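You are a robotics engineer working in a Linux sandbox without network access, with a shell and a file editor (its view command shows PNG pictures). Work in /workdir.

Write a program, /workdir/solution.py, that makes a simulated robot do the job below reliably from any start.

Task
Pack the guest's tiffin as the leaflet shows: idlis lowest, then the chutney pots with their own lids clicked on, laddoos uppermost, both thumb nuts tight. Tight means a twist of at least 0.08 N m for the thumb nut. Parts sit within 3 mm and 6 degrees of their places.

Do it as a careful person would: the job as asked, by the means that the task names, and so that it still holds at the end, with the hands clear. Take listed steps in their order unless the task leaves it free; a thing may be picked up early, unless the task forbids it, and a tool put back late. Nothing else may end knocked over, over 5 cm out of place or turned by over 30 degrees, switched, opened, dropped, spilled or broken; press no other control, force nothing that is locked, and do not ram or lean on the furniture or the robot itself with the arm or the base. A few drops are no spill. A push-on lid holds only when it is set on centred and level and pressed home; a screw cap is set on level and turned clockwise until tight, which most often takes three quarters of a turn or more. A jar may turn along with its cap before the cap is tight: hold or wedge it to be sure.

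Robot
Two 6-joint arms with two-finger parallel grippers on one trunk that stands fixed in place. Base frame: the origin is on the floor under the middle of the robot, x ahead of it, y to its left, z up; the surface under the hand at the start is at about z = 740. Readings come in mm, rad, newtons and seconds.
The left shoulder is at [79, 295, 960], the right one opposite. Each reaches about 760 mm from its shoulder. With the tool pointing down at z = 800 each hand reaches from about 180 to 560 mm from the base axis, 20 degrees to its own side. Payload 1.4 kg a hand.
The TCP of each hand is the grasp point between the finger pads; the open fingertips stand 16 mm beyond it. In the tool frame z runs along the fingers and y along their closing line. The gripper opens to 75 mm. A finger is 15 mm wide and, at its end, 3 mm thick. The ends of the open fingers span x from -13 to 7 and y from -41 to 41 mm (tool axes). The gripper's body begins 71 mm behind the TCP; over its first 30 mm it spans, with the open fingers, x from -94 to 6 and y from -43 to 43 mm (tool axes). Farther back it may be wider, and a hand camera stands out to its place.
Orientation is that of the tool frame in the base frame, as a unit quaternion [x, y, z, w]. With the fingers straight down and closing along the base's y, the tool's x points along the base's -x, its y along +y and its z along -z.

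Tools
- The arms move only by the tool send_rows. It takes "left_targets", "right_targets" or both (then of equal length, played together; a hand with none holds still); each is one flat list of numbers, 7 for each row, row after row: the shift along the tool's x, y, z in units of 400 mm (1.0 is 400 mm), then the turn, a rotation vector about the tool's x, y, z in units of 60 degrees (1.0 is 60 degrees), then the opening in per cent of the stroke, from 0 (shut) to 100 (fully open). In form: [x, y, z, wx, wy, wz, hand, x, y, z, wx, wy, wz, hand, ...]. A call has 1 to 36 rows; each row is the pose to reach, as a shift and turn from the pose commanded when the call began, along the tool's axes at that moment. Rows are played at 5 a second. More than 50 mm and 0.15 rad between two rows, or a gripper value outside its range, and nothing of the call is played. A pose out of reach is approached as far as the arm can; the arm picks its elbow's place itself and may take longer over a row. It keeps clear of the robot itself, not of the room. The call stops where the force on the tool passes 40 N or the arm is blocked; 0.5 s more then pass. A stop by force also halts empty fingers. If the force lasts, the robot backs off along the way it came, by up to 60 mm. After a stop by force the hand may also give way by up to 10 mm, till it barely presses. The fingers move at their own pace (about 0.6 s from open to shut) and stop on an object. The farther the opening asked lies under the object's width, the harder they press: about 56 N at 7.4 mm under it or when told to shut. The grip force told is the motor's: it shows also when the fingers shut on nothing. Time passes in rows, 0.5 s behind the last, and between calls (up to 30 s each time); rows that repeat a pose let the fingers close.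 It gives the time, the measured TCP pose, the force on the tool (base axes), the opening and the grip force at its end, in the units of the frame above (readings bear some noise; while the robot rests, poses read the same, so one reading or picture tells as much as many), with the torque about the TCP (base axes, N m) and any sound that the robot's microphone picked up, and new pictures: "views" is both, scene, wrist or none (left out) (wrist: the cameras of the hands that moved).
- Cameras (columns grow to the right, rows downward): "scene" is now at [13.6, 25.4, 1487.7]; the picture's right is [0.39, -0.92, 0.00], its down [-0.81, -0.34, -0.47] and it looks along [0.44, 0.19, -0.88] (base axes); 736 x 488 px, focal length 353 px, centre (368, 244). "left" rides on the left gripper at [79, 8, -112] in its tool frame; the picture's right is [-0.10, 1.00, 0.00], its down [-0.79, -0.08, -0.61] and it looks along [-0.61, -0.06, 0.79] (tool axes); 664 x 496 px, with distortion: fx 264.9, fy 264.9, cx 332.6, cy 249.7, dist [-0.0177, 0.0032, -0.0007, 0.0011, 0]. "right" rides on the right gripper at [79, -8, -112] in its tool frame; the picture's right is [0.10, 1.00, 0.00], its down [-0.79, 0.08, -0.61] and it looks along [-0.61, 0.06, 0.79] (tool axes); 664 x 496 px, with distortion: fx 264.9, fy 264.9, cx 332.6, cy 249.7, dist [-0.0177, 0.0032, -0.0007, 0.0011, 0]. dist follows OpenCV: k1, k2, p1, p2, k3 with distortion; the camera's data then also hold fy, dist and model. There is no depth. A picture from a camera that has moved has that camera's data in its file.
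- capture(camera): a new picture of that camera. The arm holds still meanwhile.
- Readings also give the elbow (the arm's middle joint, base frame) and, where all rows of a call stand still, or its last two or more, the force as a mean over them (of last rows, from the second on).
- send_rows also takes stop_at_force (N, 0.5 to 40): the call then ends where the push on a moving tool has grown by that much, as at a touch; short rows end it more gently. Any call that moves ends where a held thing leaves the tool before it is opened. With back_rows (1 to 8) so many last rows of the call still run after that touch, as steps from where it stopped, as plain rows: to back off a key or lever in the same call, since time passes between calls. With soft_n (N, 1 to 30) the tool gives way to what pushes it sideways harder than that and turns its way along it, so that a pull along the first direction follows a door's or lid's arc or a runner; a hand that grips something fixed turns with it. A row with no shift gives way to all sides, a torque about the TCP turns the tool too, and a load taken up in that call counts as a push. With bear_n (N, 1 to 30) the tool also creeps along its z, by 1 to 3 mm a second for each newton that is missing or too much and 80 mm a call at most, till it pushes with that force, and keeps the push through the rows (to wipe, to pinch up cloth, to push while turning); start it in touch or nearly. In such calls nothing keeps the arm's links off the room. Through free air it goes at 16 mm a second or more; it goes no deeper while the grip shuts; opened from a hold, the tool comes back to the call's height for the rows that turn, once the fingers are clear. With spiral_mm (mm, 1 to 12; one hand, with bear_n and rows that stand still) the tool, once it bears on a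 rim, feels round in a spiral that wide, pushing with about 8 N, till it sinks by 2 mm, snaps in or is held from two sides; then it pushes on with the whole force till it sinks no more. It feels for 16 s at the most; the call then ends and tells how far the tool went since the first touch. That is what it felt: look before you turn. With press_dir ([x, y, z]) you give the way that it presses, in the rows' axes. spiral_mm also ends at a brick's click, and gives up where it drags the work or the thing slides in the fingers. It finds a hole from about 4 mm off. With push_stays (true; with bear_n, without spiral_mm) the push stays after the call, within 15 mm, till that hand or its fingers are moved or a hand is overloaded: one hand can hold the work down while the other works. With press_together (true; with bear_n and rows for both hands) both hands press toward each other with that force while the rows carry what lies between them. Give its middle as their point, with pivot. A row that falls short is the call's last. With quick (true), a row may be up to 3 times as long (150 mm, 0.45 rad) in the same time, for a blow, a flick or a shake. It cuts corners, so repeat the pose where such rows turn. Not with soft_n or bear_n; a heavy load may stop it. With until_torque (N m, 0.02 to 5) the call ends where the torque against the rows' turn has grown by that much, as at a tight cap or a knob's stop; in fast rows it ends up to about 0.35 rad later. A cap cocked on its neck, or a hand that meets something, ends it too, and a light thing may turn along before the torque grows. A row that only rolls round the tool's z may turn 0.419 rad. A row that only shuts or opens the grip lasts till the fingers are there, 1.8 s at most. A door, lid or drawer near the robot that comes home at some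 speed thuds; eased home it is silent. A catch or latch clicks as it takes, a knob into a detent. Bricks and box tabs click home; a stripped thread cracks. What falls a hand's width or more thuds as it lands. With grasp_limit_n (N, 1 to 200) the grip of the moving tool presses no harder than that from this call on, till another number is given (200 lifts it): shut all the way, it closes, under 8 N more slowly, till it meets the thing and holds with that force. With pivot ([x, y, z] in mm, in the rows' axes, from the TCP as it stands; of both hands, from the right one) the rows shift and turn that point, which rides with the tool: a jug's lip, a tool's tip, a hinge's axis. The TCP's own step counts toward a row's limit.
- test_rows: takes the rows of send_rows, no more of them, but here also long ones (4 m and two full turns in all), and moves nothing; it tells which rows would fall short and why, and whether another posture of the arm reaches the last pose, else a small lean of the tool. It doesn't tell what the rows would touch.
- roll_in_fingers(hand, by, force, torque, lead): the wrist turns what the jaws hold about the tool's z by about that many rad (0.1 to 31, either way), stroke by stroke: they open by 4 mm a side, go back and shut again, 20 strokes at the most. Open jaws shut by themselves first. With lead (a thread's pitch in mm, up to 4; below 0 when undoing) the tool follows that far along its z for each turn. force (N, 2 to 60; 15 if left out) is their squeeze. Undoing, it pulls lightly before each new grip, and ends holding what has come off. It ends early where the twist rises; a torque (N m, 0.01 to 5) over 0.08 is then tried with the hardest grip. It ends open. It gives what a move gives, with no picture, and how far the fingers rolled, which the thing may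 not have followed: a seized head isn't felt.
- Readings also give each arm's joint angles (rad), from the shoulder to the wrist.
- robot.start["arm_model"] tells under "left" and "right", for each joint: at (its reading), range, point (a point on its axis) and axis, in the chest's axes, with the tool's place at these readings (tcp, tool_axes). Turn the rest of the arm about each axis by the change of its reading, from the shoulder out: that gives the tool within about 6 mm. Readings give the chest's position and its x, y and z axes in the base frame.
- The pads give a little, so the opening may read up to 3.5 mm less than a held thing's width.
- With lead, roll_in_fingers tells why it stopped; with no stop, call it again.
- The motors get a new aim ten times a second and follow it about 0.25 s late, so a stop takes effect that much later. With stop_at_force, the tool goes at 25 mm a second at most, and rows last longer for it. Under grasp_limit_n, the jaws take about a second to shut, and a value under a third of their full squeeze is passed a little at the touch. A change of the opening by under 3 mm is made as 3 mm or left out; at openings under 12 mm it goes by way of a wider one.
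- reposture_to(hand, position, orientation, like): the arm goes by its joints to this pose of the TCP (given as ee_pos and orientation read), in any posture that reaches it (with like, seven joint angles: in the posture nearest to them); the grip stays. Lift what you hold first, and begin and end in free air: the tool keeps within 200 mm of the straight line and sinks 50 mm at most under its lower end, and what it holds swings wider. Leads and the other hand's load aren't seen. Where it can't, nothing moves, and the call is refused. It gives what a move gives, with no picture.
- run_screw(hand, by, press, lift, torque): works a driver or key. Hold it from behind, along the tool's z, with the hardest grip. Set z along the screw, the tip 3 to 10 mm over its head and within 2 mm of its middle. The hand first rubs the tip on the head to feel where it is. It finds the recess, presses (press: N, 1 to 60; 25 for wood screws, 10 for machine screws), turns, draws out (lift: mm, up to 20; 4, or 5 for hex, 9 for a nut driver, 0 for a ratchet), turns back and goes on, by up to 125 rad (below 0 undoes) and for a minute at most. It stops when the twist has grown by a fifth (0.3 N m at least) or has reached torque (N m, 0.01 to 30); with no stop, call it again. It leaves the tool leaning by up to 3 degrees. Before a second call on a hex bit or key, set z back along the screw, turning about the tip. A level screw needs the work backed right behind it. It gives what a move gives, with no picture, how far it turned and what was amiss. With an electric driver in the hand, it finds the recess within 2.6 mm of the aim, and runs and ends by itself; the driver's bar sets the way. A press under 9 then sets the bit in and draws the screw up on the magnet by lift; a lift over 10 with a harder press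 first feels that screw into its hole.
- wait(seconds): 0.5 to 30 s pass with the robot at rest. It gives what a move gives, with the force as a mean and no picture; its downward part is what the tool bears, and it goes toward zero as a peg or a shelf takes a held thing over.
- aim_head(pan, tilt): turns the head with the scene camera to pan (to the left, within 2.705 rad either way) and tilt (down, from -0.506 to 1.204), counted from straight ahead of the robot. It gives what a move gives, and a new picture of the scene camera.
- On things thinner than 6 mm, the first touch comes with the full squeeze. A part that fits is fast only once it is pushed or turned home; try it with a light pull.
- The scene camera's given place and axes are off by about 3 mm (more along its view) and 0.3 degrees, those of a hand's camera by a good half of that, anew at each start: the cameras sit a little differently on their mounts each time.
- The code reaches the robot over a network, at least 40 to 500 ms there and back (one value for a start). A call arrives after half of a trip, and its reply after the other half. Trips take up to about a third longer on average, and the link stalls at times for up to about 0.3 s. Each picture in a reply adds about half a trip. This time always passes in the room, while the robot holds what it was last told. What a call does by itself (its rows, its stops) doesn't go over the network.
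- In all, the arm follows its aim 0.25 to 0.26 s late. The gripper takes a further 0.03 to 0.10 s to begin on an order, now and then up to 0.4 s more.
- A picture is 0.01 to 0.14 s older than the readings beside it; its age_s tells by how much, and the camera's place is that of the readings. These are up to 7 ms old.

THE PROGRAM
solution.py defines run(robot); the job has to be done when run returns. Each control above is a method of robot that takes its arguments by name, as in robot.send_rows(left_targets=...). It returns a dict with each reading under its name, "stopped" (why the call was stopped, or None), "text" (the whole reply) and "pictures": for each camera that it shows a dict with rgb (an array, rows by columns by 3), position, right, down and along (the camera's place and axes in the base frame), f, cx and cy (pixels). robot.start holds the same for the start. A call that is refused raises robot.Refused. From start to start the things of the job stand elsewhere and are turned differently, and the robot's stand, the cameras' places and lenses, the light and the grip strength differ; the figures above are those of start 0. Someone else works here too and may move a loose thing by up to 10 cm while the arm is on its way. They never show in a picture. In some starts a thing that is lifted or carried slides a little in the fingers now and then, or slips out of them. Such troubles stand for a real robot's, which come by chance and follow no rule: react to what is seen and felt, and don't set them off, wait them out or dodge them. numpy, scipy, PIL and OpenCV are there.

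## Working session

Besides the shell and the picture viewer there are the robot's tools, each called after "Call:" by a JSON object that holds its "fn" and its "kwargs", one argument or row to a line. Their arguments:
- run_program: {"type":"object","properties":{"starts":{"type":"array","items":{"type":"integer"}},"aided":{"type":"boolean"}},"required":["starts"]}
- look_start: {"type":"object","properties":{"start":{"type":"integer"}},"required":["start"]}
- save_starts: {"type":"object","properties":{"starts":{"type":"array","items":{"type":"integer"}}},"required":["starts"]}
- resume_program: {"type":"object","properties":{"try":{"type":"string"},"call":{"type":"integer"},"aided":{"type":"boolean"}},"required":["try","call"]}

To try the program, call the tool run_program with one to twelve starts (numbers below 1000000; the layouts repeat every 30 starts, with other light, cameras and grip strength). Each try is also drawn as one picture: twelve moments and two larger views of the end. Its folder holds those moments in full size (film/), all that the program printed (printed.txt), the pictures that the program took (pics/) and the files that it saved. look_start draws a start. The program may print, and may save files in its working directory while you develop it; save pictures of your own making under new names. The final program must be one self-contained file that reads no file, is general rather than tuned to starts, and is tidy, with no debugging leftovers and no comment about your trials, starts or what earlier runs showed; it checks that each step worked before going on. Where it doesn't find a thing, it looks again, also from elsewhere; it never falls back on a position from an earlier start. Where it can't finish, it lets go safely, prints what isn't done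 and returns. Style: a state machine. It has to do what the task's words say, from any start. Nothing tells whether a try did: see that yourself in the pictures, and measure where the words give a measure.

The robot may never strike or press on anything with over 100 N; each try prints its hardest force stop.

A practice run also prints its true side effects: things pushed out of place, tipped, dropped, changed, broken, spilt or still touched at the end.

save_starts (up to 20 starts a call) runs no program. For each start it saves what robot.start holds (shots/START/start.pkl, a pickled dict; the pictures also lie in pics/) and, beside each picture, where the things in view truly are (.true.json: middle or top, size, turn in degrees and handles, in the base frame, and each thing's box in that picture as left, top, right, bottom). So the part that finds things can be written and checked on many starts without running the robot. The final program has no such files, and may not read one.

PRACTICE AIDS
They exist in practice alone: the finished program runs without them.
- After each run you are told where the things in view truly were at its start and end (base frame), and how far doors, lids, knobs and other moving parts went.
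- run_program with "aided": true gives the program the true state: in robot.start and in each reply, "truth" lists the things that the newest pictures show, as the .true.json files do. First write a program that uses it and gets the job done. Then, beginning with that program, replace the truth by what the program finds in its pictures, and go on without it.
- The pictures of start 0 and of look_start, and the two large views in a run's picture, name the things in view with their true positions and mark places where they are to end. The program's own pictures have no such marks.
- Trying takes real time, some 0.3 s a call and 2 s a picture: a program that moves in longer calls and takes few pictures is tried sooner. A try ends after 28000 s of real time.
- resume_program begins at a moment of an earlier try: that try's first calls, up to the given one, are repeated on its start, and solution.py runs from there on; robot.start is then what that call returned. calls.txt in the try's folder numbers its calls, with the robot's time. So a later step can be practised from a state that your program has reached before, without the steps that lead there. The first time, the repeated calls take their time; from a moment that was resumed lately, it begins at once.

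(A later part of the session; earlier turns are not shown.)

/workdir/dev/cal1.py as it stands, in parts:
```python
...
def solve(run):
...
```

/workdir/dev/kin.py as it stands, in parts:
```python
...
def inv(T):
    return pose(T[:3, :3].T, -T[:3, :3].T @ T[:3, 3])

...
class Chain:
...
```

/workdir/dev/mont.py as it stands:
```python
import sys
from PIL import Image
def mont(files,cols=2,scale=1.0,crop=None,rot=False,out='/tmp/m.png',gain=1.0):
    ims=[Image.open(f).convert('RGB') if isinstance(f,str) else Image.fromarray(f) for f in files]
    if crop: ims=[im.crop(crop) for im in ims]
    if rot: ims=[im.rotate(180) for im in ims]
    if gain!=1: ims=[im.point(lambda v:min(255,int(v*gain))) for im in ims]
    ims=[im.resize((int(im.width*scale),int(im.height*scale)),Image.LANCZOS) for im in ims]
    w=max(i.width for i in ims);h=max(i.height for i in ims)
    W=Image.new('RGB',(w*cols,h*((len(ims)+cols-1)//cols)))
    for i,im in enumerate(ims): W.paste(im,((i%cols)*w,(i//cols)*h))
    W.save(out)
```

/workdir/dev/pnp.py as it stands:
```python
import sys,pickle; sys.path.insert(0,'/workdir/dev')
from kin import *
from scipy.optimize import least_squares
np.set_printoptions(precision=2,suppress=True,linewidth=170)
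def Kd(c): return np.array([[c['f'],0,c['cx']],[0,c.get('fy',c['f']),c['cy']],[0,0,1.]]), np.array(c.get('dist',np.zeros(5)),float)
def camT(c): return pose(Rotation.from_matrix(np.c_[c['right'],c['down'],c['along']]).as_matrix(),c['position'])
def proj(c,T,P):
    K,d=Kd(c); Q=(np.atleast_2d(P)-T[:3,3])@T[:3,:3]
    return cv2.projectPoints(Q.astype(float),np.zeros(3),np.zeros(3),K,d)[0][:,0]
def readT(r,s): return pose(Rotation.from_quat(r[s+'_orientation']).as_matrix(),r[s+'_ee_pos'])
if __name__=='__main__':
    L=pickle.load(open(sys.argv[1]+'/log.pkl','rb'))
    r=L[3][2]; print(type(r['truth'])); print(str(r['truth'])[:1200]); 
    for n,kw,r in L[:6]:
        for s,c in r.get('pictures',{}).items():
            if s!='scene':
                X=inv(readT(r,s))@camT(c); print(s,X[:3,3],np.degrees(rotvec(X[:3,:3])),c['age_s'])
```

View /tmp/m.png

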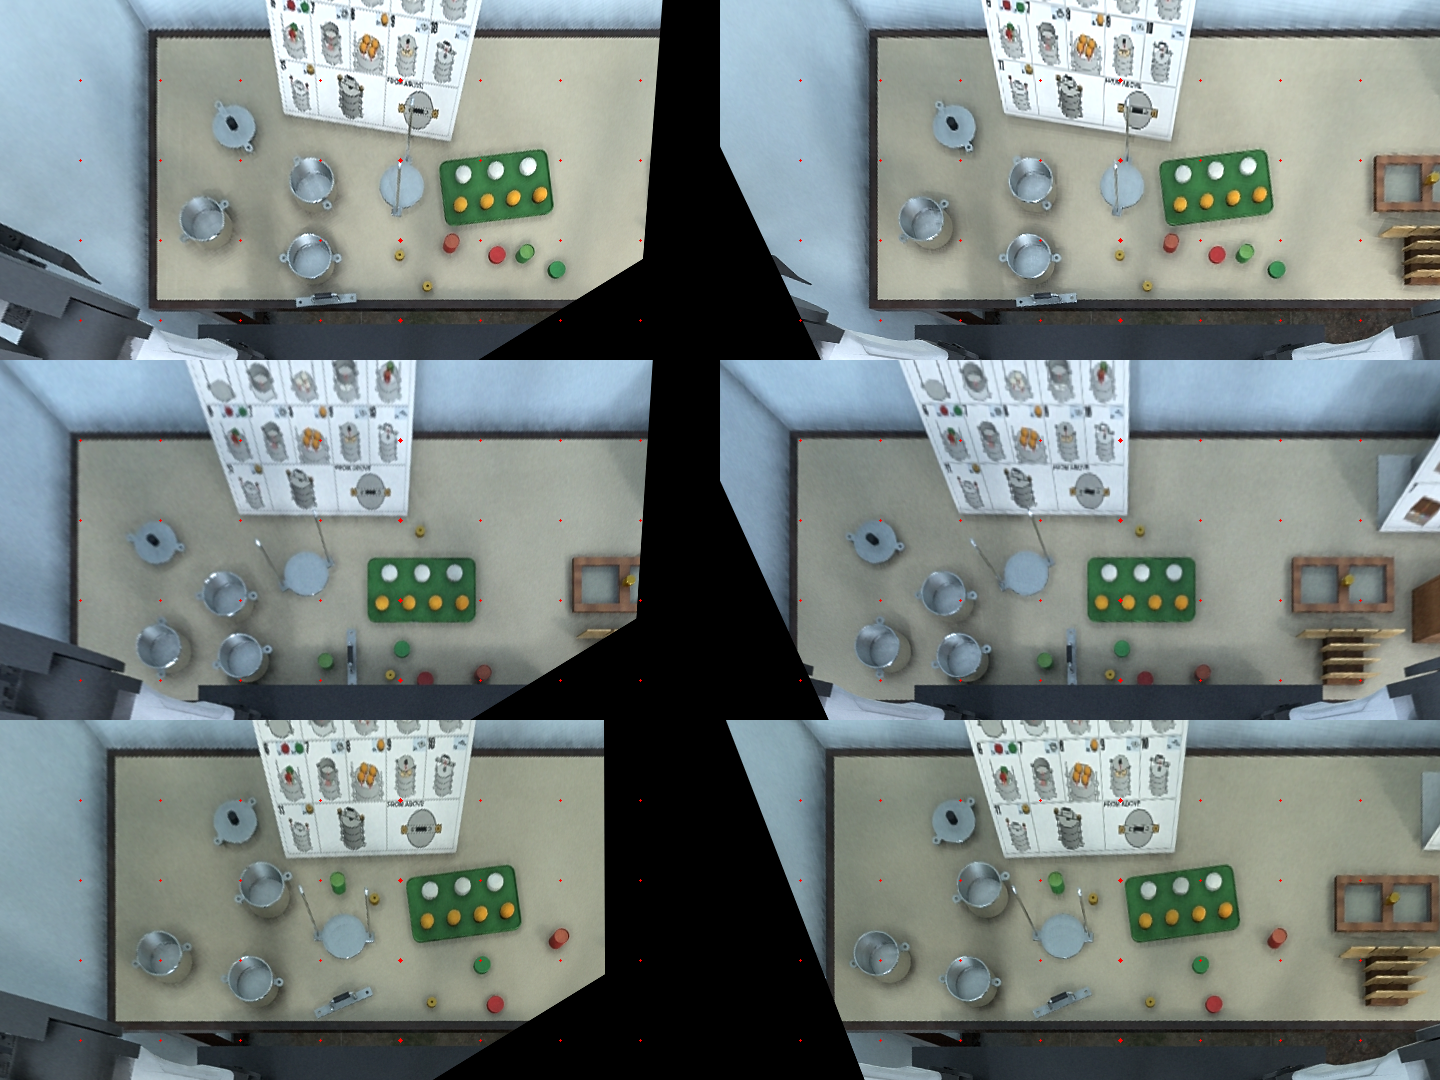

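```bash
cd /workdir
cat > /tmp/t.py <<'E'
import sys; sys.path.insert(0,'/workdir/dev')
from pnp import *
from mont import *
def ortho(c,z=740,S=0.2):
    xx,yy=np.meshgrid(np.arange(950,150,-1/S),np.arange(850,-700,-1/S),indexing='ij')
    P=np.stack([xx,yy,np.full_like(xx,z)],-1).reshape(-1,3)
    uv=proj(c,camT(c),P).reshape(xx.shape+(2,)).astype(np.float32)
    return cv2.remap(cv2.GaussianBlur(c['rgb'],(0,0),0.7),uv[...,0],uv[...,1],cv2.INTER_LINEAR)
ims=[ortho(pickle.load(open(f'shots/{s}/start.pkl','rb'))['pictures']['scene']) for s in range(30)]
mont(ims,cols=5,gain=1.4)
E
python3 /tmp/t.py
```

```text
(no output)
```

View /tmp/m.png

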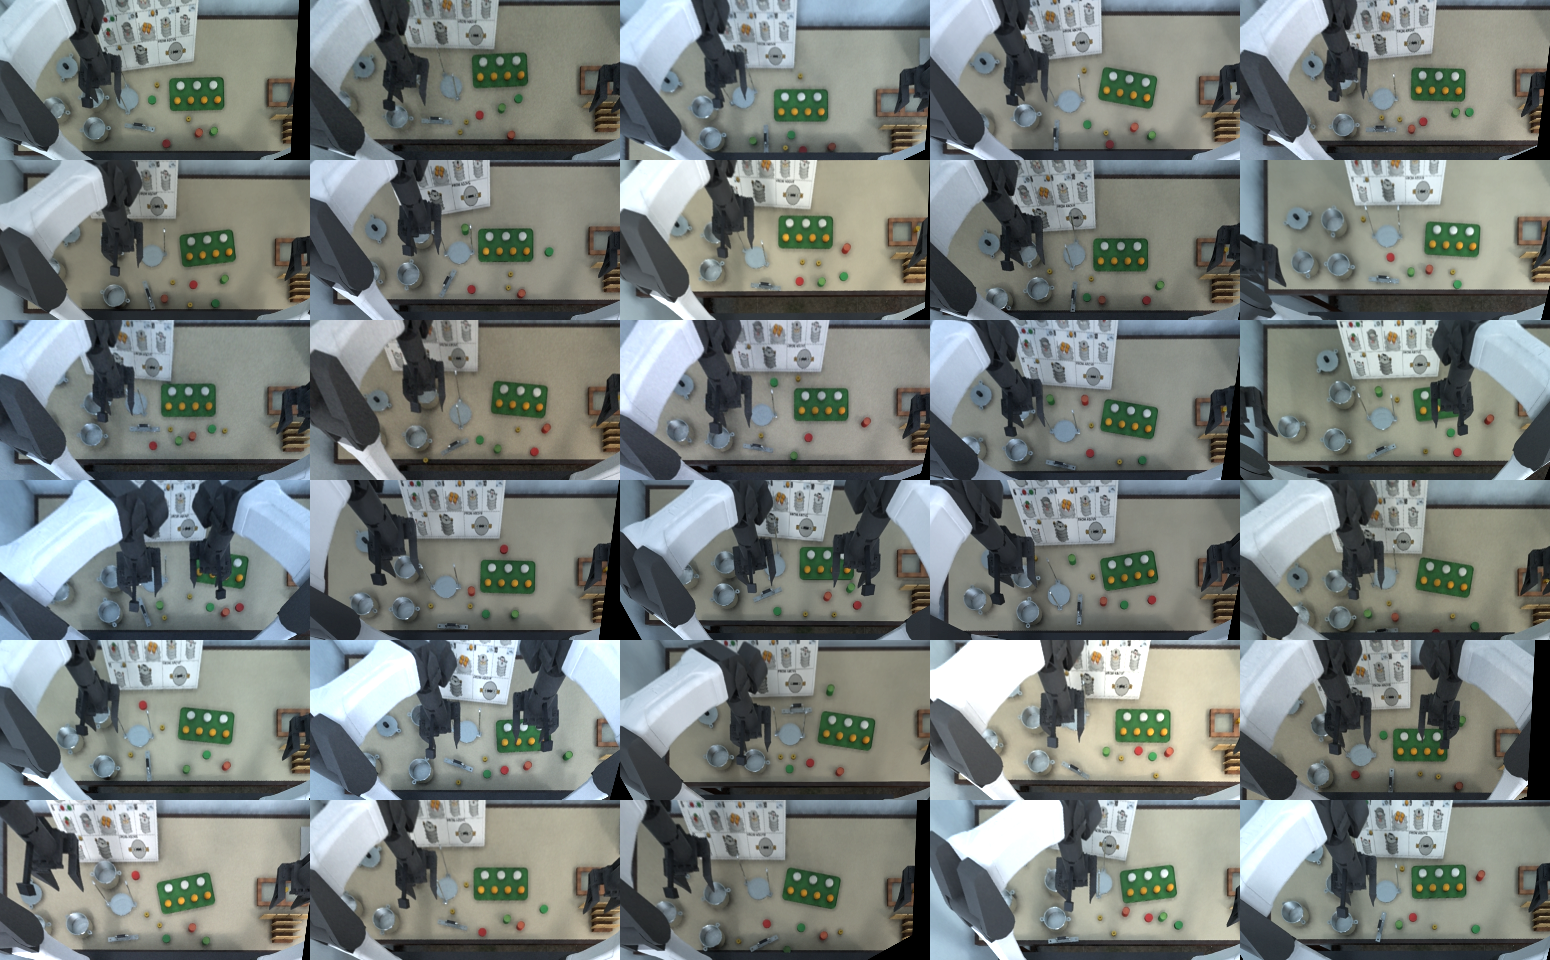

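```bash
cd /workdir; cat > /tmp/t.py <<'E'
import sys; sys.path.insert(0,'/workdir/dev')
from pnp import *
from mont import *
ims=[]
for s,ks in [(2,[8,13]),(28,[7,15])]:
    L=pickle.load(open(f'runs/009_start{s}/log.pkl','rb'))
    P=[(i,s,c) for i,(n,kw,r) in enumerate(L) for s,c in r.get('pictures',{}).items()]
    for k in ks:
        rgb=P[k][2]['rgb'][:300,60:600]; f=cv2.GaussianBlur(rgb.astype(np.float32),(0,0),0.7)
        m=(f.sum(2)>150)&(f[...,0]>f[...,2]*0.95)
        w=np.median(f[m]/f[m].mean(1,keepdims=True),0); print(s,w)
        g=f/w
        blue=g[...,2]-g[...,0]
        ims+=[np.clip(rgb*1.4,0,255).astype(np.uint8),np.clip(100+blue*3,0,255).astype(np.uint8),np.clip(100+300*blue/(g.mean(2)+5),0,255).astype(np.uint8)]
mont(ims,cols=3)
E
python3 /tmp/t.py
```

```text
2 [1.02 1.02 0.96]
2 [1.02 1.02 0.96]
28 [1.   1.04 0.96]
28 [0.98 1.04 0.98]
```

View /tmp/m.png

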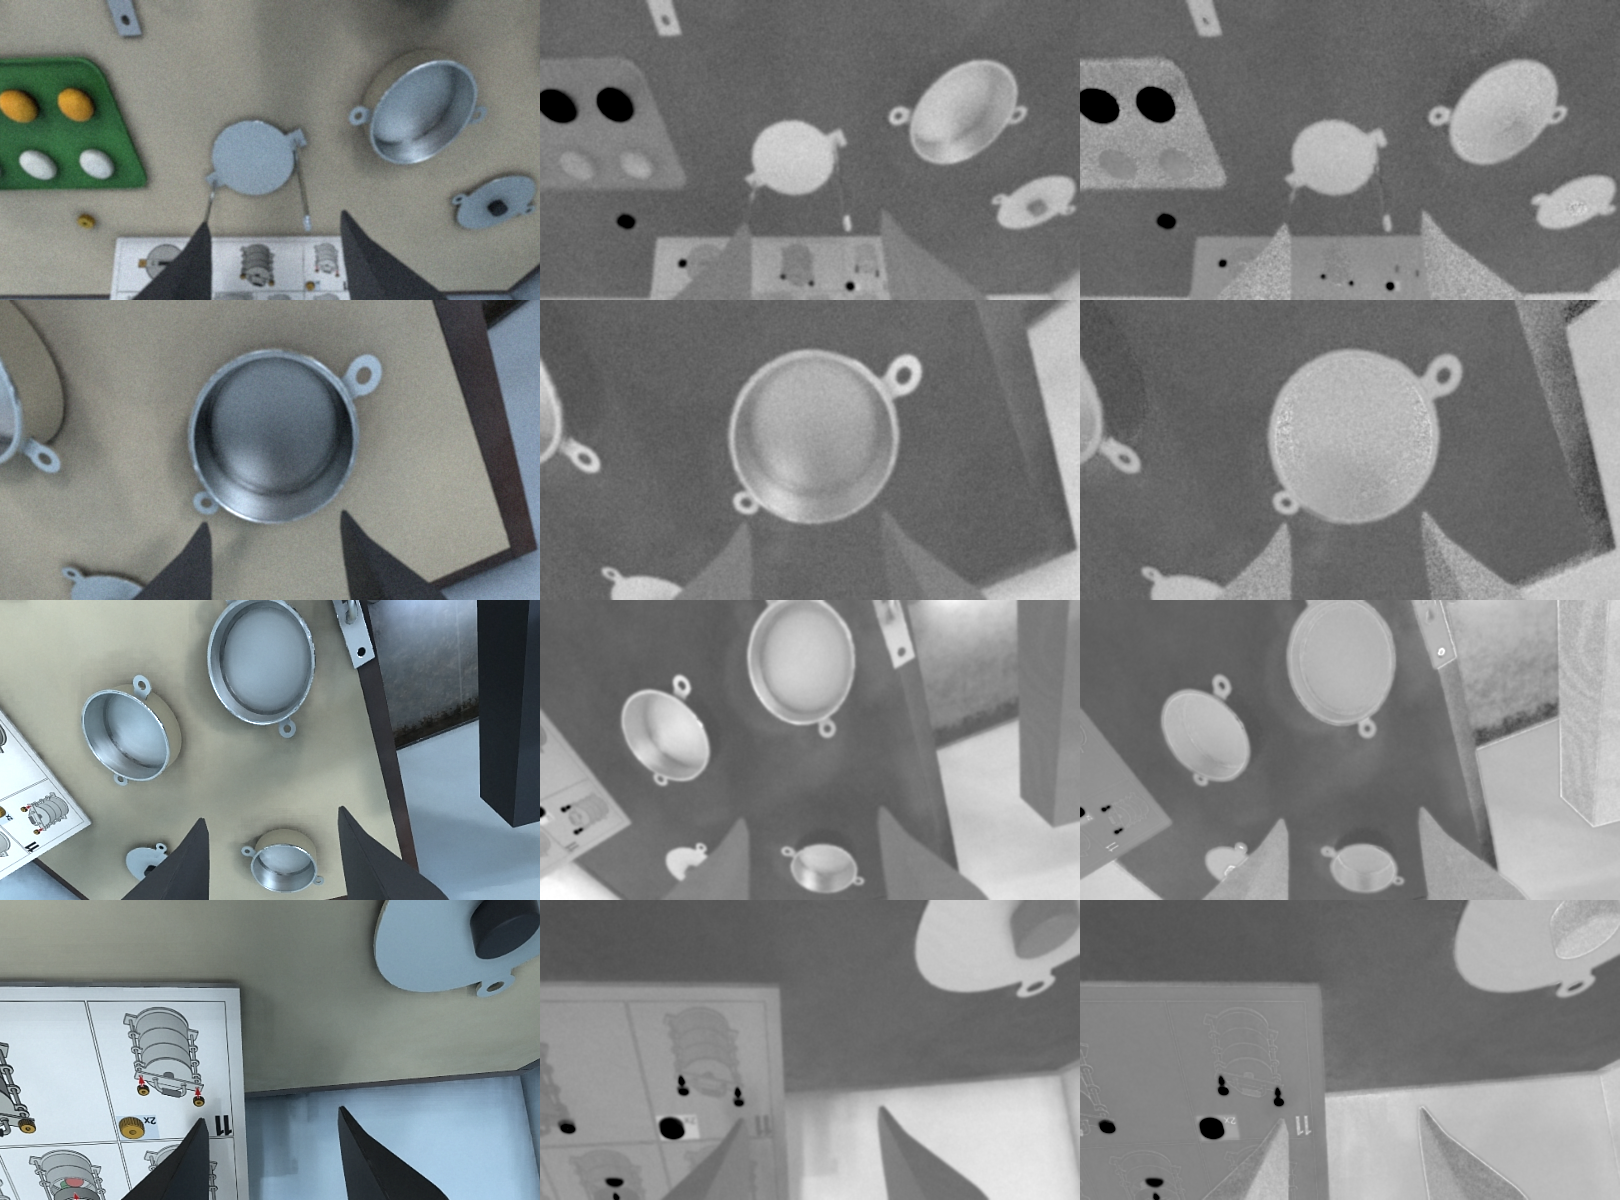

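```bash
cd /workdir; cat > /tmp/t.py <<'E'
import sys; sys.path.insert(0,'/workdir/dev')
from pnp import *
from mont import *
cands={}
for s in [28,21,14,0]:
    L=pickle.load(open(f'runs/009_start{s}/log.pkl','rb'))
    P=[(i,s_,c) for i,(n,kw,r) in enumerate(L) for s_,c in r.get('pictures',{}).items() if s_!='scene']
    for t in L[0][2]['truth']:
        if t['name'] in('tiffin frame','tiffin lid','tiffin handle','thumb nut'):
            c0=np.array(t['centre'],float)
            if 'frame' in t['name']: c0[2]=880
            for i,s_,c in P:
                uv=proj(c,camT(c),c0)[0]; d=np.linalg.norm(c0-c['position'])
                if 100<uv[0]<560 and 50<uv[1]<230 and (c0-c['position'])@c['along']>0: cands.setdefault((t['name'],s),[]).append((d,i,uv,c))
ims=[]
for k in [('tiffin frame',28),('tiffin frame',21),('tiffin lid',28),('tiffin lid',21),('tiffin handle',21),('thumb nut',21)]:
    if k not in cands: continue
    d,i,uv,c=min(cands[k],key=lambda a:a[0]); print(k,d,i)
    w=130 if 'nut' not in k[0] else 40
    ims.append(cv2.resize(cv2.getRectSubPix(c['rgb'],(2*w,int(1.6*w)),tuple(map(float,uv))),(520,416),interpolation=cv2.INTER_CUBIC))
mont(ims,cols=3,gain=1.3)
E
python3 /tmp/t.py
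```

```text
('tiffin frame', 28) 247.78444261091133 32
('tiffin frame', 21) 234.5410198664618 10
('tiffin lid', 28) 415.08497925123714 6
('tiffin lid', 21) 174.61889932077796 22
('tiffin handle', 21) 285.99980769224305 13
('thumb nut', 21) 330.4760808288551 0
```

View /tmp/m.png

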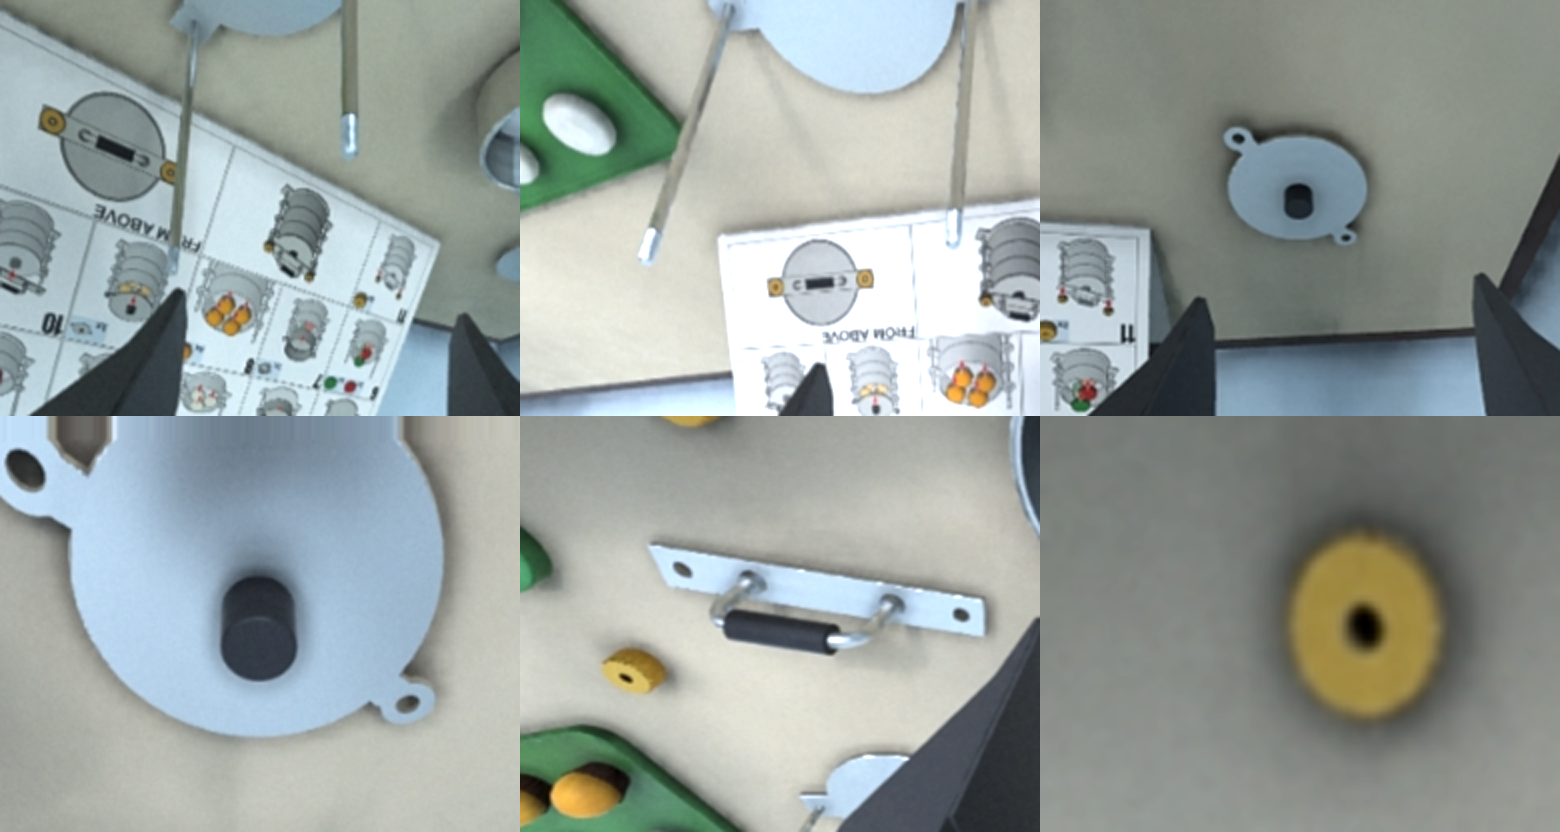

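```bash
cd /workdir; cat > /tmp/t.py <<'E'
import sys,json; sys.path.insert(0,'/workdir/dev')
from pnp import *
np.set_printoptions(precision=3,suppress=True,linewidth=170)
X={'left':[],'right':[]}
from collections import defaultdict
A=defaultdict(list); W=[]
def tablew(c):
    xx,yy=np.meshgrid(np.arange(300,700,10.),np.arange(-400,550,10.))
    P=np.stack([xx.ravel(),yy.ravel(),np.full(xx.size,740.)],1); T=camT(c)
    Q=(P-T[:3,3])@T[:3,:3]; P=P[Q[:,2]>0.5*np.linalg.norm(Q,axis=1)]
    if len(P)<10: return np.ones(3)
    uv=proj(c,T,P); h,w=c['rgb'].shape[:2]
    ok=(uv[:,0]>0)&(uv[:,0]<w-1)&(uv[:,1]>0)&(uv[:,1]<(h-1 if 'dist' not in c else 210))
    f=cv2.GaussianBlur(c['rgb'].astype(np.float32),(0,0),1.5)[uv[ok,1].astype(int),uv[ok,0].astype(int)]
    f=f[f.mean(1)>45]; n=f/f.mean(1,keepdims=True)
    m=np.median(n,0)
    for k in range(5): m=np.median(n[np.linalg.norm(n-m,axis=1)<0.06],0) if (np.linalg.norm(n-m,axis=1)<0.06).any() else m
    return m
for s in range(30):
    st=pickle.load(open(f'shots/{s}/start.pkl','rb'))
    for side in X: X[side].append(inv(Chain(st,side).T0)@camT(st['pictures'][side]))
    for cam in ['scene','left','right']:
        c=st['pictures'][cam]; w=tablew(c); W.append(w)
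        f=cv2.GaussianBlur(c['rgb'].astype(np.float32),(0,0),1.0)/w
        for t in json.load(open(f'shots/{s}/pics/000_{cam}.true.json'))['things']:
            l,tp,r,b=t['box']
            if cam!='scene' and b>205: continue
            if 'tiffin' in t['name'] and t['name']!='tiffin tin': continue
            v=f[(tp+b)//2+(2 if 'nut' in t['name'] else 0),(l+r)//2]; m=v.mean()
            A[t['name']].append([(v[2]-v[0])/m,(v[1]-(v[0]+v[2])/2)/m,m])
for side in X:
    x=np.array(X[side]); print(side,x[:,:3,3].mean(0),x[:,:3,3].std(0),Rotation.from_matrix(x[:,:3,:3]).mean().as_matrix().T.round(4).tolist(),x[:,:3,:3].std(0).max())
W=np.array(W); print(np.percentile(W,[3,50,97],axis=0))
for k,v in A.items(): print(k,len(v),*np.percentile(v,[5,50,95],axis=0).T)
for s in [2,28]:
    L=pickle.load(open(f'runs/009_start{s}/log.pkl','rb'))
    print([(s_[0],)+tuple(np.round(tablew(c)[[0,2]],2).tolist()) for i,(n,kw,r) in enumerate(L) for s_,c in r.get('pictures',{}).items()][:22])
E
python3 /tmp/t.py
```

```text
Traceback (most recent call last):
  File "/tmp/t.py", line 26, in <module>
    l,tp,r,b=t['box']
             ~^^^^^^^
KeyError: 'box'
```

```bash
cd /workdir; sed -i "s/            l,tp,r,b=t\['box'\]/            if 'box' not in t: continue\n            l,tp,r,b=t['box']/" /tmp/t.py; python3 /tmp/t.py
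```

```text
Traceback (most recent call last):
  File "/tmp/t.py", line 30, in <module>
    v=f[(tp+b)//2+(2 if 'nut' in t['name'] else 0),(l+r)//2]; m=v.mean()
      ~^^^^^^^^^^^^^^^^^^^^^^^^^^^^^^^^^^^^^^^^^^^^^^^^^^^^^
IndexError: index 667 is out of bounds for axis 1 with size 664
```

```bash
cd /workdir; sed -i "s/            if cam!='scene' and b>205: continue/            if (cam!='scene' and b>205) or l<2 or tp<2 or r>660: continue/" /tmp/t.py; python3 /tmp/t.py
```

```text
left [  78.799    7.751 -111.273] [0.739 0.77  0.174] [[-0.0972, 0.9953, 0.0001], [-0.787, -0.0768, -0.6121], [-0.6092, -0.0596, 0.7907]] 0.0008934797132085286
right [  78.917   -7.719 -112.524] [0.331 0.362 0.157] [[0.0978, 0.9952, 0.0001], [-0.7869, 0.0774, -0.6122], [-0.6093, 0.0598, 0.7907]] 0.0008454147494451592
[[0.975 1.014 0.887]
 [1.024 1.031 0.944]
 [1.08  1.049 0.99 ]]
tiffin tin 104 [0.192 0.294 0.322] [-0.04  -0.028 -0.013] [ 51.991  93.755 129.393]
small idli 85 [0.125 0.146 0.167] [-0.024 -0.018 -0.009] [107.639 127.357 167.625]
laddoo 123 [-1.169 -1.082 -1.002] [0.075 0.123 0.158] [ 68.958  86.022 110.908]
green chutney pot 48 [-0.083 -0.046  0.003] [0.408 0.445 0.482] [58.065 68.528 84.734]
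red chutney pot 53 [-0.785 -0.734 -0.605] [-0.282 -0.268 -0.246] [48.172 69.404 85.124]
thumb nut 68 [-1.269 -0.724 -0.628] [0.164 0.193 0.274] [24.251 59.536 80.717]
[('s', 0.9900000095367432, 0.9700000286102295), ('r', 1.059999942779541, 0.9200000166893005), ('l', 1.0199999809265137, 0.9599999785423279), ('s', 0.9900000095367432, 0.9700000286102295), ('s', 0.9900000095367432, 0.9700000286102295), ('l', 1.0199999809265137, 0.9599999785423279), ('l', 1.0199999809265137, 0.9599999785423279), ('l', 1.0199999809265137, 0.9599999785423279), ('l', 1.0199999809265137, 0.9599999785423279), ('l', 1.0199999809265137, 0.9599999785423279), ('l', 1.0199999809265137, 0.9599999785423279), ('l', 1.0199999809265137, 0.9599999785423279), ('l', 1.0199999809265137, 0.9599999785423279), ('l', 1.0199999809265137, 0.9599999785423279), ('l', 1.0099999904632568, 0.9599999785423279), ('l', 1.0099999904632568, 0.9700000286102295), ('r', 1.059999942779541, 0.9200000166893005), ('r', 1.0499999523162842, 0.9200000166893005), ('r', 1.0499999523162842, 0.9200000166893005), ('r', 1.0499999523162842, 0.9200000166893005), ('r', 1.0499999523162842, 0.9200000166893005), ('r', 1.059999942779541, 0.9200000166893005)]
[('s', 1.0199999809265137, 0.9399999976158142), ('r', 0.9900000095367432, 0.9599999785423279), ('l', 1.0, 0.9599999785423279), ('s', 1.0199999809265137, 0.9399999976158142), ('s', 1.0199999809265137, 0.9399999976158142), ('l', 1.0, 0.9599999785423279), ('l', 1.0, 0.9599999785423279), ('l', 1.0, 0.9599999785423279), ('l', 1.0, 0.9599999785423279), ('l', 1.0, 0.9599999785423279), ('l', 1.0, 0.9599999785423279), ('l', 1.0, 0.9599999785423279), ('l', 0.9900000095367432, 0.9700000286102295), ('l', 1.0, 0.9599999785423279), ('l', 1.0, 0.9599999785423279), ('l', 1.0, 0.9599999785423279), ('l', 0.9900000095367432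, 0.9700000286102295), ('r', 0.9900000095367432, 0.9599999785423279), ('r', 0.9900000095367432, 0.9599999785423279), ('r', 0.9900000095367432, 0.9700000286102295), ('r', 0.9900000095367432, 0.9700000286102295), ('r', 0.9800000190734863, 0.9700000286102295)]
```

```bash
cd /workdir; mkdir -p src; cat > src/01_geometry.py <<'E'
"""Packs a three-tier tiffin carrier in the order of its leaflet.

The program is a state machine (see Job).  Every picture refines one estimate of
where the parts are and of how far the soft arms lie from their readings; every
move is planned against that estimate, and every step is checked before the next.
Lengths are in mm and angles in rad, in the robot's base frame.
"""
import itertools
from dataclasses import dataclass, field

import cv2
import numpy as np
from scipy.spatial.transform import Rotation

# ------------------------------------------------------------------ geometry

DEG = np.pi / 180
UP = np.array([0.0, 0.0, 1.0])
TOOL_DOWN = np.diag([-1.0, 1.0, -1.0])
SIDES = ("left", "right")
TABLE_Z = 740.0


def skew(v):
    return np.array([[0, -v[2], v[1]], [v[2], 0, -v[0]], [-v[1], v[0], 0.0]])


def rot(v):
    return cv2.Rodrigues(np.asarray(v, float))[0]


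def rotvec(R):
    return Rotation.from_matrix(R).as_rotvec()


def rot_z(angle):
    c, s = np.cos(angle), np.sin(angle)
    return np.array([[c, -s, 0], [s, c, 0], [0, 0, 1.0]])


def pose(R, p):
    T = np.eye(4)
    T[:3, :3], T[:3, 3] = R, p
    return T


def inverse(T):
    return pose(T[:3, :3].T, -T[:3, :3].T @ T[:3, 3])


def carry(T, points):
    return np.asarray(points, float) @ T[:3, :3].T + T[:3, 3]


def shifted(T, shift):
    return pose(T[:3, :3], T[:3, 3] + shift)


def nudged(T, twist):
    """T turned about its own origin by twist[:3] and shifted by twist[3:], in the outer axes."""
    return pose(rot(twist[:3]) @ T[:3, :3], T[:3, 3] + twist[3:])


def twist_between(A, B):
    return np.r_[rotvec(B[:3, :3] @ A[:3, :3].T), B[:3, 3] - A[:3, 3]]


def blend(A, B, share):
    return nudged(A, share * twist_between(A, B))


def wrap(angle, period=2 * np.pi):
    return (angle + period / 2) % period - period / 2


def heading(angle):
    return np.array([np.cos(angle), np.sin(angle), 0.0])


def yaw_of(T):
    return np.arctan2(T[1, 0], T[0, 0])


def tilt_of(T):
    return np.arccos(np.clip(T[2, 2], -1, 1))


def norm(v):
    return np.linalg.norm(v, axis=-1)


def tool_axes(yaw, pitch=0.0):
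    """Fingers down with the camera behind them, then pitched ahead about the closing line."""
    return rot_z(yaw) @ rot([0, -pitch, 0]) @ TOOL_DOWN


class Chain:
    """Kinematics of one arm, from the model that the robot gives."""

    MOVING = [0, 1, 3, 4, 5, 6]

    def __init__(self, start, side):
        model = start["arm_model"][side]
        chest = pose(np.array(start["chest axes"], float).T, start["chest position"])
        self.at = np.array(model["at"])[self.MOVING]
        self.limits = np.array(model["range"])[self.MOVING]
        self.points = carry(chest, np.array(model["point"])[self.MOVING])
        axes = np.array(model["axis"])[self.MOVING] @ chest[:3, :3].T
        self.axes = axes / norm(axes)[:, None]
        R = Rotation.from_matrix(np.array(model["tool_axes"]).T).as_matrix()
        self.tool = chest @ pose(R, model["tcp"])
        self.base = self.points[0]

    def frames(self, q):
        """The tool's pose, and a point on each joint's axis with its direction."""
        R, p = np.eye(3), np.zeros(3)
        points, axes = np.empty((6, 3)), np.empty((6, 3))
        for j, turn in enumerate(q - self.at):
            points[j], axes[j] = R @ self.points[j] + p, R @ self.axes[j]
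            R = R @ rot(self.axes[j] * turn)
            p = points[j] - R @ self.points[j]
        return pose(R, p) @ self.tool, points, axes

    def forward(self, q):
        return self.frames(q)[0]
E
cat > src/03_shapes.py <<'E'


# ------------------------------------------------------------------ the parts
# A part's origin is the middle of its foot; its x axis runs through its holes.

ROD_X, ROD_RADIUS, ROD_TOP = 64.0, 3.0, 165.5
PLATE_RADIUS, PLATE_TOP = 55.0, 4.0
TIN_RADIUS, TIN_TOP, EAR_TOP = 52.5, 45.0, 43.0
EAR_RADIUS, HOLE_RADIUS = 9.5, 4.5
LID_TOP, KNOB_RADIUS, KNOB_TOP = 4.0, 11.0, 25.0
STRIP_TOP, GRIP_Z, GRIP_RADIUS = 3.0, 36.0, 7.0


def arc(x, z, radius, start, stop, spacing, inward=False):
    """Points (first three columns) and outward normals of a level arc about (x, 0, z)."""
    count = max(3, int(abs(stop - start) * radius / spacing))
    angles = start + (stop - start) * (np.arange(count) + 0.5) / count
    out = np.c_[np.cos(angles), np.sin(angles), np.zeros(count)]
    return np.c_[out * radius + [x, 0, z], -out if inward else out]


def edge(a, b, z, spacing):
    """The same for a straight edge that has the part on its left."""
    a, b = np.r_[a, z], np.r_[b, z]
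    count = max(2, int(norm(b - a) / spacing))
    points = a + np.outer((np.arange(count) + 0.5) / count, b - a)
    return np.c_[points, np.tile(np.cross(b - a, UP) / norm(b - a), (count, 1))]


def both_ends(*pieces):
    half = np.vstack(pieces)
    return np.vstack([half, half * [-1, -1, 1, -1, -1, 1]])


def eared_disc(z, ear_z):
    return both_ends(arc(0, z, TIN_RADIUS, 13 * DEG, 167 * DEG, 4.0),
                     arc(ROD_X, ear_z, EAR_RADIUS, -110 * DEG, 110 * DEG, 2.0),
                     arc(ROD_X, ear_z, HOLE_RADIUS, 0, 2 * np.pi, 2.0, inward=True))


def turned(profile):
    """Points all over a solid of revolution, from (radius, height) pairs."""
    return np.vstack([arc(0, z, radius, 0, 2 * np.pi, radius / 8)[:, :3] for radius, z in profile])


@dataclass
class Kind:
    name: str
    colour: str
    radius: float                 # of the round body
    height: float
    face: float                   # height at which its outline is looked for
    outline: np.ndarray = None    # flat parts: points and normals of the top face's edge
    skin: np.ndarray = None       # round parts: points of the surface


def pot_kinds(colour):
    return [Kind(colour + " pot", colour, 18.0, 28.0, 20.0, skin=turned([(17.0, 0), (18.0, 28)])),
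            Kind(colour + " lid", colour, 20.0, 10.0, 7.0, skin=turned([(20.0, 0), (20.0, 10)]))]


KINDS = {kind.name: kind for kind in [
    Kind("frame", "steel", PLATE_RADIUS, ROD_TOP, PLATE_TOP, outline=both_ends(
        arc(0, PLATE_TOP, PLATE_RADIUS, 15 * DEG, 165 * DEG, 4.0),
        edge((57, -11), (74, -11), PLATE_TOP, 2.5), edge((75, -10), (75, 10), PLATE_TOP, 2.5),
        edge((74, 11), (57, 11), PLATE_TOP, 2.5))),
    Kind("tin", "steel", TIN_RADIUS, 46.0, TIN_TOP, outline=eared_disc(TIN_TOP, EAR_TOP)),
    Kind("lid", "steel", TIN_RADIUS, KNOB_TOP, LID_TOP, outline=eared_disc(LID_TOP, LID_TOP)),
    Kind("handle", "steel", 11.0, 43.0, STRIP_TOP, outline=both_ends(
        edge((-74, -11), (74, -11), STRIP_TOP, 4.0), edge((75, -10), (75, 10), STRIP_TOP, 2.0),
        arc(ROD_X, STRIP_TOP, HOLE_RADIUS, 0, 2 * np.pi, 2.0, inward=True))),
    Kind("idli", "white", 20.0, 20.0, 10.0, skin=turned(
        [(20 * np.cos(a), 10 + 10 * np.sin(a)) for a in np.arange(-60, 76, 15) * DEG])),
    Kind("laddoo", "orange", 16.0, 31.0, 17.0, skin=turned(
        [(15.5 * np.cos(a), 15.5 + 15.5 * np.sin(a)) for a in np.arange(0, 76, 15) * DEG])),
    Kind("nut", "brass", 12.0, 12.0, 9.0, skin=turned([(12.0, 0), (12.0, 12)])),
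    *pot_kinds("red"), *pot_kinds("green")]}

# Sections through a finger: tool z, x of its back edge, thickness.  Its flat edge is at FINGER_X.
FINGER_X, FINGER_END = 6.5, 16.0
FINGER = np.array([[16, -4, 3], [0, -20, 8], [-20, -38, 17], [-40, -65, 30], [-48, -92, 38], [-62, -94, 38.0]])
E
cat > src/04_vision.py <<'E'


# ------------------------------------------------------------------ pictures

# Weights of red, green and blue that make a colour stand out; the table gives zero or less.
CONTRASTS = {"steel": (-1, 0, 1), "white": (0.45, 0, 0), "orange": (0.4, 0, -0.4), "brass": (0.5, 0, -0.5),
             "red": (0.6, -0.6, 0), "green": (-0.35, 0.7, -0.35), "dark": (-0.1, -0.1, -0.1)}


def sample(image, uv):
    """Bilinear values of an image at points of any array shape."""
    flat = np.asarray(uv, np.float32).reshape(-1, 2)
    padded = np.resize(flat, (-(-len(flat) // 512), 512, 2))
    values = cv2.remap(image, padded, None, cv2.INTER_LINEAR, borderMode=cv2.BORDER_REPLICATE)
    return values.reshape(-1, *image.shape[2:])[:len(flat)].reshape(uv.shape[:-1] + image.shape[2:])


def step_up(values, low, high):
    return np.clip((values - low) / (high - low), 0, 1)


class Picture:
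    """One picture with its lens, its colours relative to the table's, and what the hand hides."""

    def __init__(self, data, camera, white=None):
        self.camera = camera
        self.rgb = np.asarray(data["rgb"], np.float32)
        self.focal = np.array([data["f"], data.get("fy", data["f"])], float)
        self.middle = np.array([data["cx"], data["cy"]], float)
        self.lens = np.array(data.get("dist", np.zeros(5)), float)
        axes = Rotation.from_matrix(np.c_[data["right"], data["down"], data["along"]])
        self.given = pose(axes.as_matrix(), data["position"])
        self.size = np.array(self.rgb.shape[1::-1])
        self.hidden = np.zeros(self.rgb.shape[:2], np.uint8)
        self.white = self.table_colour() if white is None else white
        self.colours = cv2.GaussianBlur(self.rgb, (0, 0), 0.7) / self.white.astype(np.float32)
        self.light = self.colours.mean(axis=2)
        self.contrasts = {}

    def project(self, points):
        """Pixels of points given in the camera's axes."""
        depth = np.maximum(points[..., 2], 0.3 * norm(points))
        x, y = points[..., 0] / depth, points[..., 1] / depth
        k1, k2, p1, p2, k3 = self.lens
        r2 = x * x + y * y
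        gain = 1 + r2 * (k1 + r2 * (k2 + r2 * k3))
        bent = np.stack([x * gain + 2 * p1 * x * y + p2 * (r2 + 2 * x * x),
                         y * gain + 2 * p2 * x * y + p1 * (r2 + 2 * y * y)], axis=-1)
        return bent * self.focal + self.middle

    def shows(self, uv):
        inside = np.all((uv > 3) & (uv < self.size - 4), axis=-1)
        return inside & (sample(self.hidden, uv) == 0)

    def hide(self, points, margin=4):
        """Marks the convex body around these points (camera axes) as hiding what is behind it."""
        hull = cv2.convexHull(np.round(self.project(points)).astype(np.int32))
        cv2.fillConvexPoly(self.hidden, hull, 255)
        cv2.polylines(self.hidden, [hull], True, 255, 2 * margin + 1)

    def table_colour(self):
        """The commonest hue where the table must be."""
        x, y = np.meshgrid(np.arange(300, 700, 8.0), np.arange(-450, 550, 8.0))
        uv = self.project(carry(inverse(self.given), np.c_[x.ravel(), y.ravel(), np.full(x.size, TABLE_Z)]))
        seen = sample(cv2.GaussianBlur(self.rgb, (0, 0), 1.5), uv[self.shows(uv)])
        seen = seen[(seen.mean(axis=1) > 45) & (seen.max(axis=1) < 250)]
        hues = seen / seen.mean(axis=1, keepdims=True)
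        hue = np.array([1.02, 1.03, 0.95])
        for reach in (0.12, 0.08, 0.05, 0.04, 0.04):
            near = norm(hues - hue) < reach
            if near.sum() > 20:
                hue = np.median(hues[near], axis=0)
        return hue

    def contrast(self, colour):
        if colour not in self.contrasts:
            self.contrasts[colour] = self.colours @ np.array(CONTRASTS[colour], np.float32)
        return self.contrasts[colour]


def likeness(colours, colour):
    """How far colours (relative to the table's) belong to a class, from 0 to 1."""
    r, g, b = np.moveaxis(colours, -1, 0)
    light = (r + g + b) / 3 + 3
    blue, green = (b - r) / light, (g - (r + b) / 2) / light
    if colour == "steel":
        return step_up(blue, 0.07, 0.19) * step_up(green, 0.25, 0.12)
    if colour == "white":
        return step_up(blue, -0.1, 0.0) * step_up(blue, 0.26, 0.19) * step_up(green, 0.2, 0.08) * step_up(light, 45, 70)
    if colour in ("orange", "brass"):
        return step_up(blue, -0.2, -0.5) * step_up(green, -0.12, -0.02) * step_up(green, 0.6, 0.4)
    if colour == "red":
        return step_up(blue, -0.15, -0.4) * step_up(green, -0.08, -0.18)
    if colour == "green":
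        return step_up(green, 0.12, 0.3) * step_up(blue, -0.5, -0.3)
    return step_up(np.hypot(blue, green), 0.14, 0.07) * step_up(light, 15, 30)


def contour(picture, kind, placed):
    """Points of a part's contour (part axes), their pixels and the outward normals there."""
    if kind.outline is not None:
        points, normals = kind.outline[:, :3], kind.outline[:, 3:6]
        along = kind.outline[:, 6:] if kind.outline.shape[1] > 6 else np.cross(UP, normals)
        uv, ahead, out = (picture.project(carry(placed, p)) for p in (points, points + 0.2 * along,
                                                                      points + 0.2 * normals))
        across = (ahead - uv)[:, ::-1] * [1, -1]
        across *= (np.sign(np.sum(across * (out - uv), axis=1)) / (norm(across) + 1e-9))[:, None]
        return points, uv, across
    uv = picture.project(carry(placed, kind.skin))
    corners = cv2.convexHull(uv.astype(np.float32), returnPoints=False)[:, 0]
    corners = np.r_[corners, corners[0]]
    length = np.r_[0, np.cumsum(norm(np.diff(uv[corners], axis=0)))]
    stations = np.linspace(0, length[-1], 48, endpoint=False)
    points = np.stack([np.interp(stations, length, column) for column in kind.skin[corners].T], axis=1)
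    uv = picture.project(carry(placed, points))
    across = (np.roll(uv, -1, axis=0) - np.roll(uv, 1, axis=0))[:, ::-1] * [1, -1]
    across *= (np.sign(np.sum(across * (uv - uv.mean(axis=0)), axis=1)) / (norm(across) + 1e-9))[:, None]
    return points, uv, across


def find_edges(picture, colour, uv, normals, reach):
    """For each contour point, the offset along its normal at which the colour ends, and if it is clear."""
    offsets = np.arange(-reach - 1, reach + 1.1, 0.5)
    line = uv[:, None] + offsets[:, None] * normals[:, None]
    aside = normals[:, None, ::-1] * [1, -1]
    profile = sum(sample(picture.contrast(colour), line + k * aside) for k in (-1, 0, 1)) / 3
    drop = profile[:, :-2] - profile[:, 2:]
    offsets = offsets[1:-1]
    peaks = (drop[:, 1:-1] >= drop[:, :-2]) & (drop[:, 1:-1] >= drop[:, 2:])
    best = 1 + np.argmax(peaks * drop[:, 1:-1] * np.exp(-0.5 * (offsets[1:-1] / reach) ** 2), axis=1)
    rows = np.arange(len(uv))
    before, top, after = drop[rows, best - 1], drop[rows, best], drop[rows, best + 1]
    found = offsets[best] + 0.25 * np.clip((after - before) / (2 * top - before - after + 1e-6), -1, 1)
    return found, peaks[rows, best - 1] & (top > 0.6 + 0.02 * sample(picture.light, uv))


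@dataclass
class Sighting:
    """A part's pose in a camera's axes.  For a twist t away from it the misfit is root @ t - pull."""
    kind: Kind
    placed: np.ndarray
    root: np.ndarray
    pull: np.ndarray
    seen: float         # share of the contour that was in view
    support: float      # share of that which the picture bears out
    fill: float         # how well the colour inside suits
    scatter: float      # px


def best_shift(picture, colour, uv, normals, reach):
    """The shift in pixels that lays a contour best on the edges of its colour."""
    span = np.arange(-reach, reach + 0.1, 1.0 if reach <= 12 else 2.0)
    shifts = np.stack(np.meshgrid(span, span), axis=-1).reshape(-1, 2)
    moved = uv + shifts[:, None]
    image = picture.contrast(colour)
    drop = (sample(image, moved - 1.5 * normals) - sample(image, moved + 1.5 * normals)) / (sample(picture.light, moved) + 20)
    score = (np.clip(drop, -0.12, 0.12) * picture.shows(moved)).mean(axis=1)
    return shifts[np.argmax(score * (1 - 0.15 * (norm(shifts) / reach) ** 2))]


def fit(picture, kind, guess, slack, reach=8, visible=None):
    """Fits a part's contour to a picture, starting from its pose `guess` in the camera's axes.

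    slack is the covariance of that guess as a twist; visible tells which points nothing hides.
    """
    def view(placed):
        points, uv, normals = contour(picture, kind, placed)
        shown = picture.shows(uv) & picture.shows(uv + 3 * normals)
        if visible is not None:
            shown &= visible(carry(placed, points))
        return points[shown], uv[shown], normals[shown], shown.mean()

    if guess[2, 3] < 40:
        return None
    placed, firmness = guess, np.linalg.inv(slack)
    points, uv, normals, seen = view(placed)
    if len(points) < 12:
        return None
    if reach:
        shift = best_shift(picture, kind.colour, uv, normals, reach)
        depth = carry(placed, points)[:, 2].mean()
        guess = placed = shifted(placed, np.r_[shift / picture.focal * depth, 0])
    for window, tolerance in ((5, 4.0), (4, 3.0), (3, 2.0), (2, 1.4), (2, 1.2)):
        points, uv, normals, seen = view(placed)
        if len(points) < 12:
            return None
        offsets, clear = find_edges(picture, kind.colour, uv, normals, window)
        at = carry(placed, points)
        slopes = np.stack([np.sum((picture.project(at + 0.1 * e) - uv) * normals, axis=1) / 0.1
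                           for e in np.eye(3)], axis=1)
        J = np.c_[np.cross(at - placed[:3, 3], slopes), slopes, np.ones(len(at))]
        prior = np.pad(firmness, (0, 1))
        prior[6, 6] = 1 / 0.3 ** 2
        back = np.r_[twist_between(placed, guess), 0]
        step = np.zeros(7)
        for limit in (2 * tolerance, 1.4 * tolerance, tolerance):
            weights = clear * np.clip(1 - ((offsets - J @ step) / limit) ** 2, 0, 1) ** 2 / 0.5 ** 2
            step = np.linalg.solve(J.T @ (J * weights[:, None]) + prior, J.T @ (weights * offsets) + prior @ back)
        placed = nudged(placed, step[:6])
    misfit = offsets - J @ step
    good = clear & (np.abs(misfit) < 0.9)
    if good.sum() < 10:
        return None
    # Errors that all points share (blur, a slightly wrong model) bound what a contour can tell.
    shared = np.c_[0.3 * J[:, 6], 0.15 * normals, 0.5 * DEG * J[:, :3], 0.15 * J[:, 3:6]]
    root_weights = np.sqrt(weights)[:, None]
    A, B = np.c_[J[:, :6], offsets - J[:, :6] @ step[:6]] * root_weights, shared * root_weights
    normal = A.T @ A - A.T @ B @ np.linalg.solve(B.T @ B + np.eye(B.shape[1]), B.T @ A)
    values, vectors = np.linalg.eigh(normal[:6, :6])
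    keep = values > 1e-3
    root = (vectors[:, keep] * np.sqrt(values[keep])).T
    pull = vectors[:, keep].T @ normal[:6, 6] / np.sqrt(values[keep])
    fill = likeness(sample(picture.colours, uv - 2 * normals), kind.colour).mean()
    return Sighting(kind, placed, root, pull, seen, good.mean(), fill, np.sqrt(np.mean(misfit[good] ** 2)))
E
cat > /tmp/t.py <<'E'
import sys; sys.path.insert(0,'/workdir/dev')
from pnp import *
from mont import *
# finger silhouettes at several openings
L=pickle.load(open('runs/007_start0/log.pkl','rb'))
P=[(r['left_width'],r['pictures']['left']) for n,kw,r in L[1:] if 'left' in r.get('pictures',{})]
ims=[]
for w,c in P[1:4]:
    im=cv2.resize(np.clip(c['rgb'][190:400,130:560].astype(float)*2,0,255).astype(np.uint8),None,fx=1.5,fy=1.5); ims.append(im); print(w)
L=pickle.load(open('runs/009_start28/log.pkl','rb'))
c=[r['pictures']['right'] for n,kw,r in L[1:] if 'right' in r.get('pictures',{})][0]
ims.append(cv2.resize(np.clip(c['rgb'][195:265,245:415].astype(float)*1.6,0,255).astype(np.uint8),None,fx=3.8,fy=3.8,interpolation=cv2.INTER_CUBIC))
mont(ims,cols=2)
E
python3 /tmp/t.py
```

```text
75.0
33.9
0.0
```

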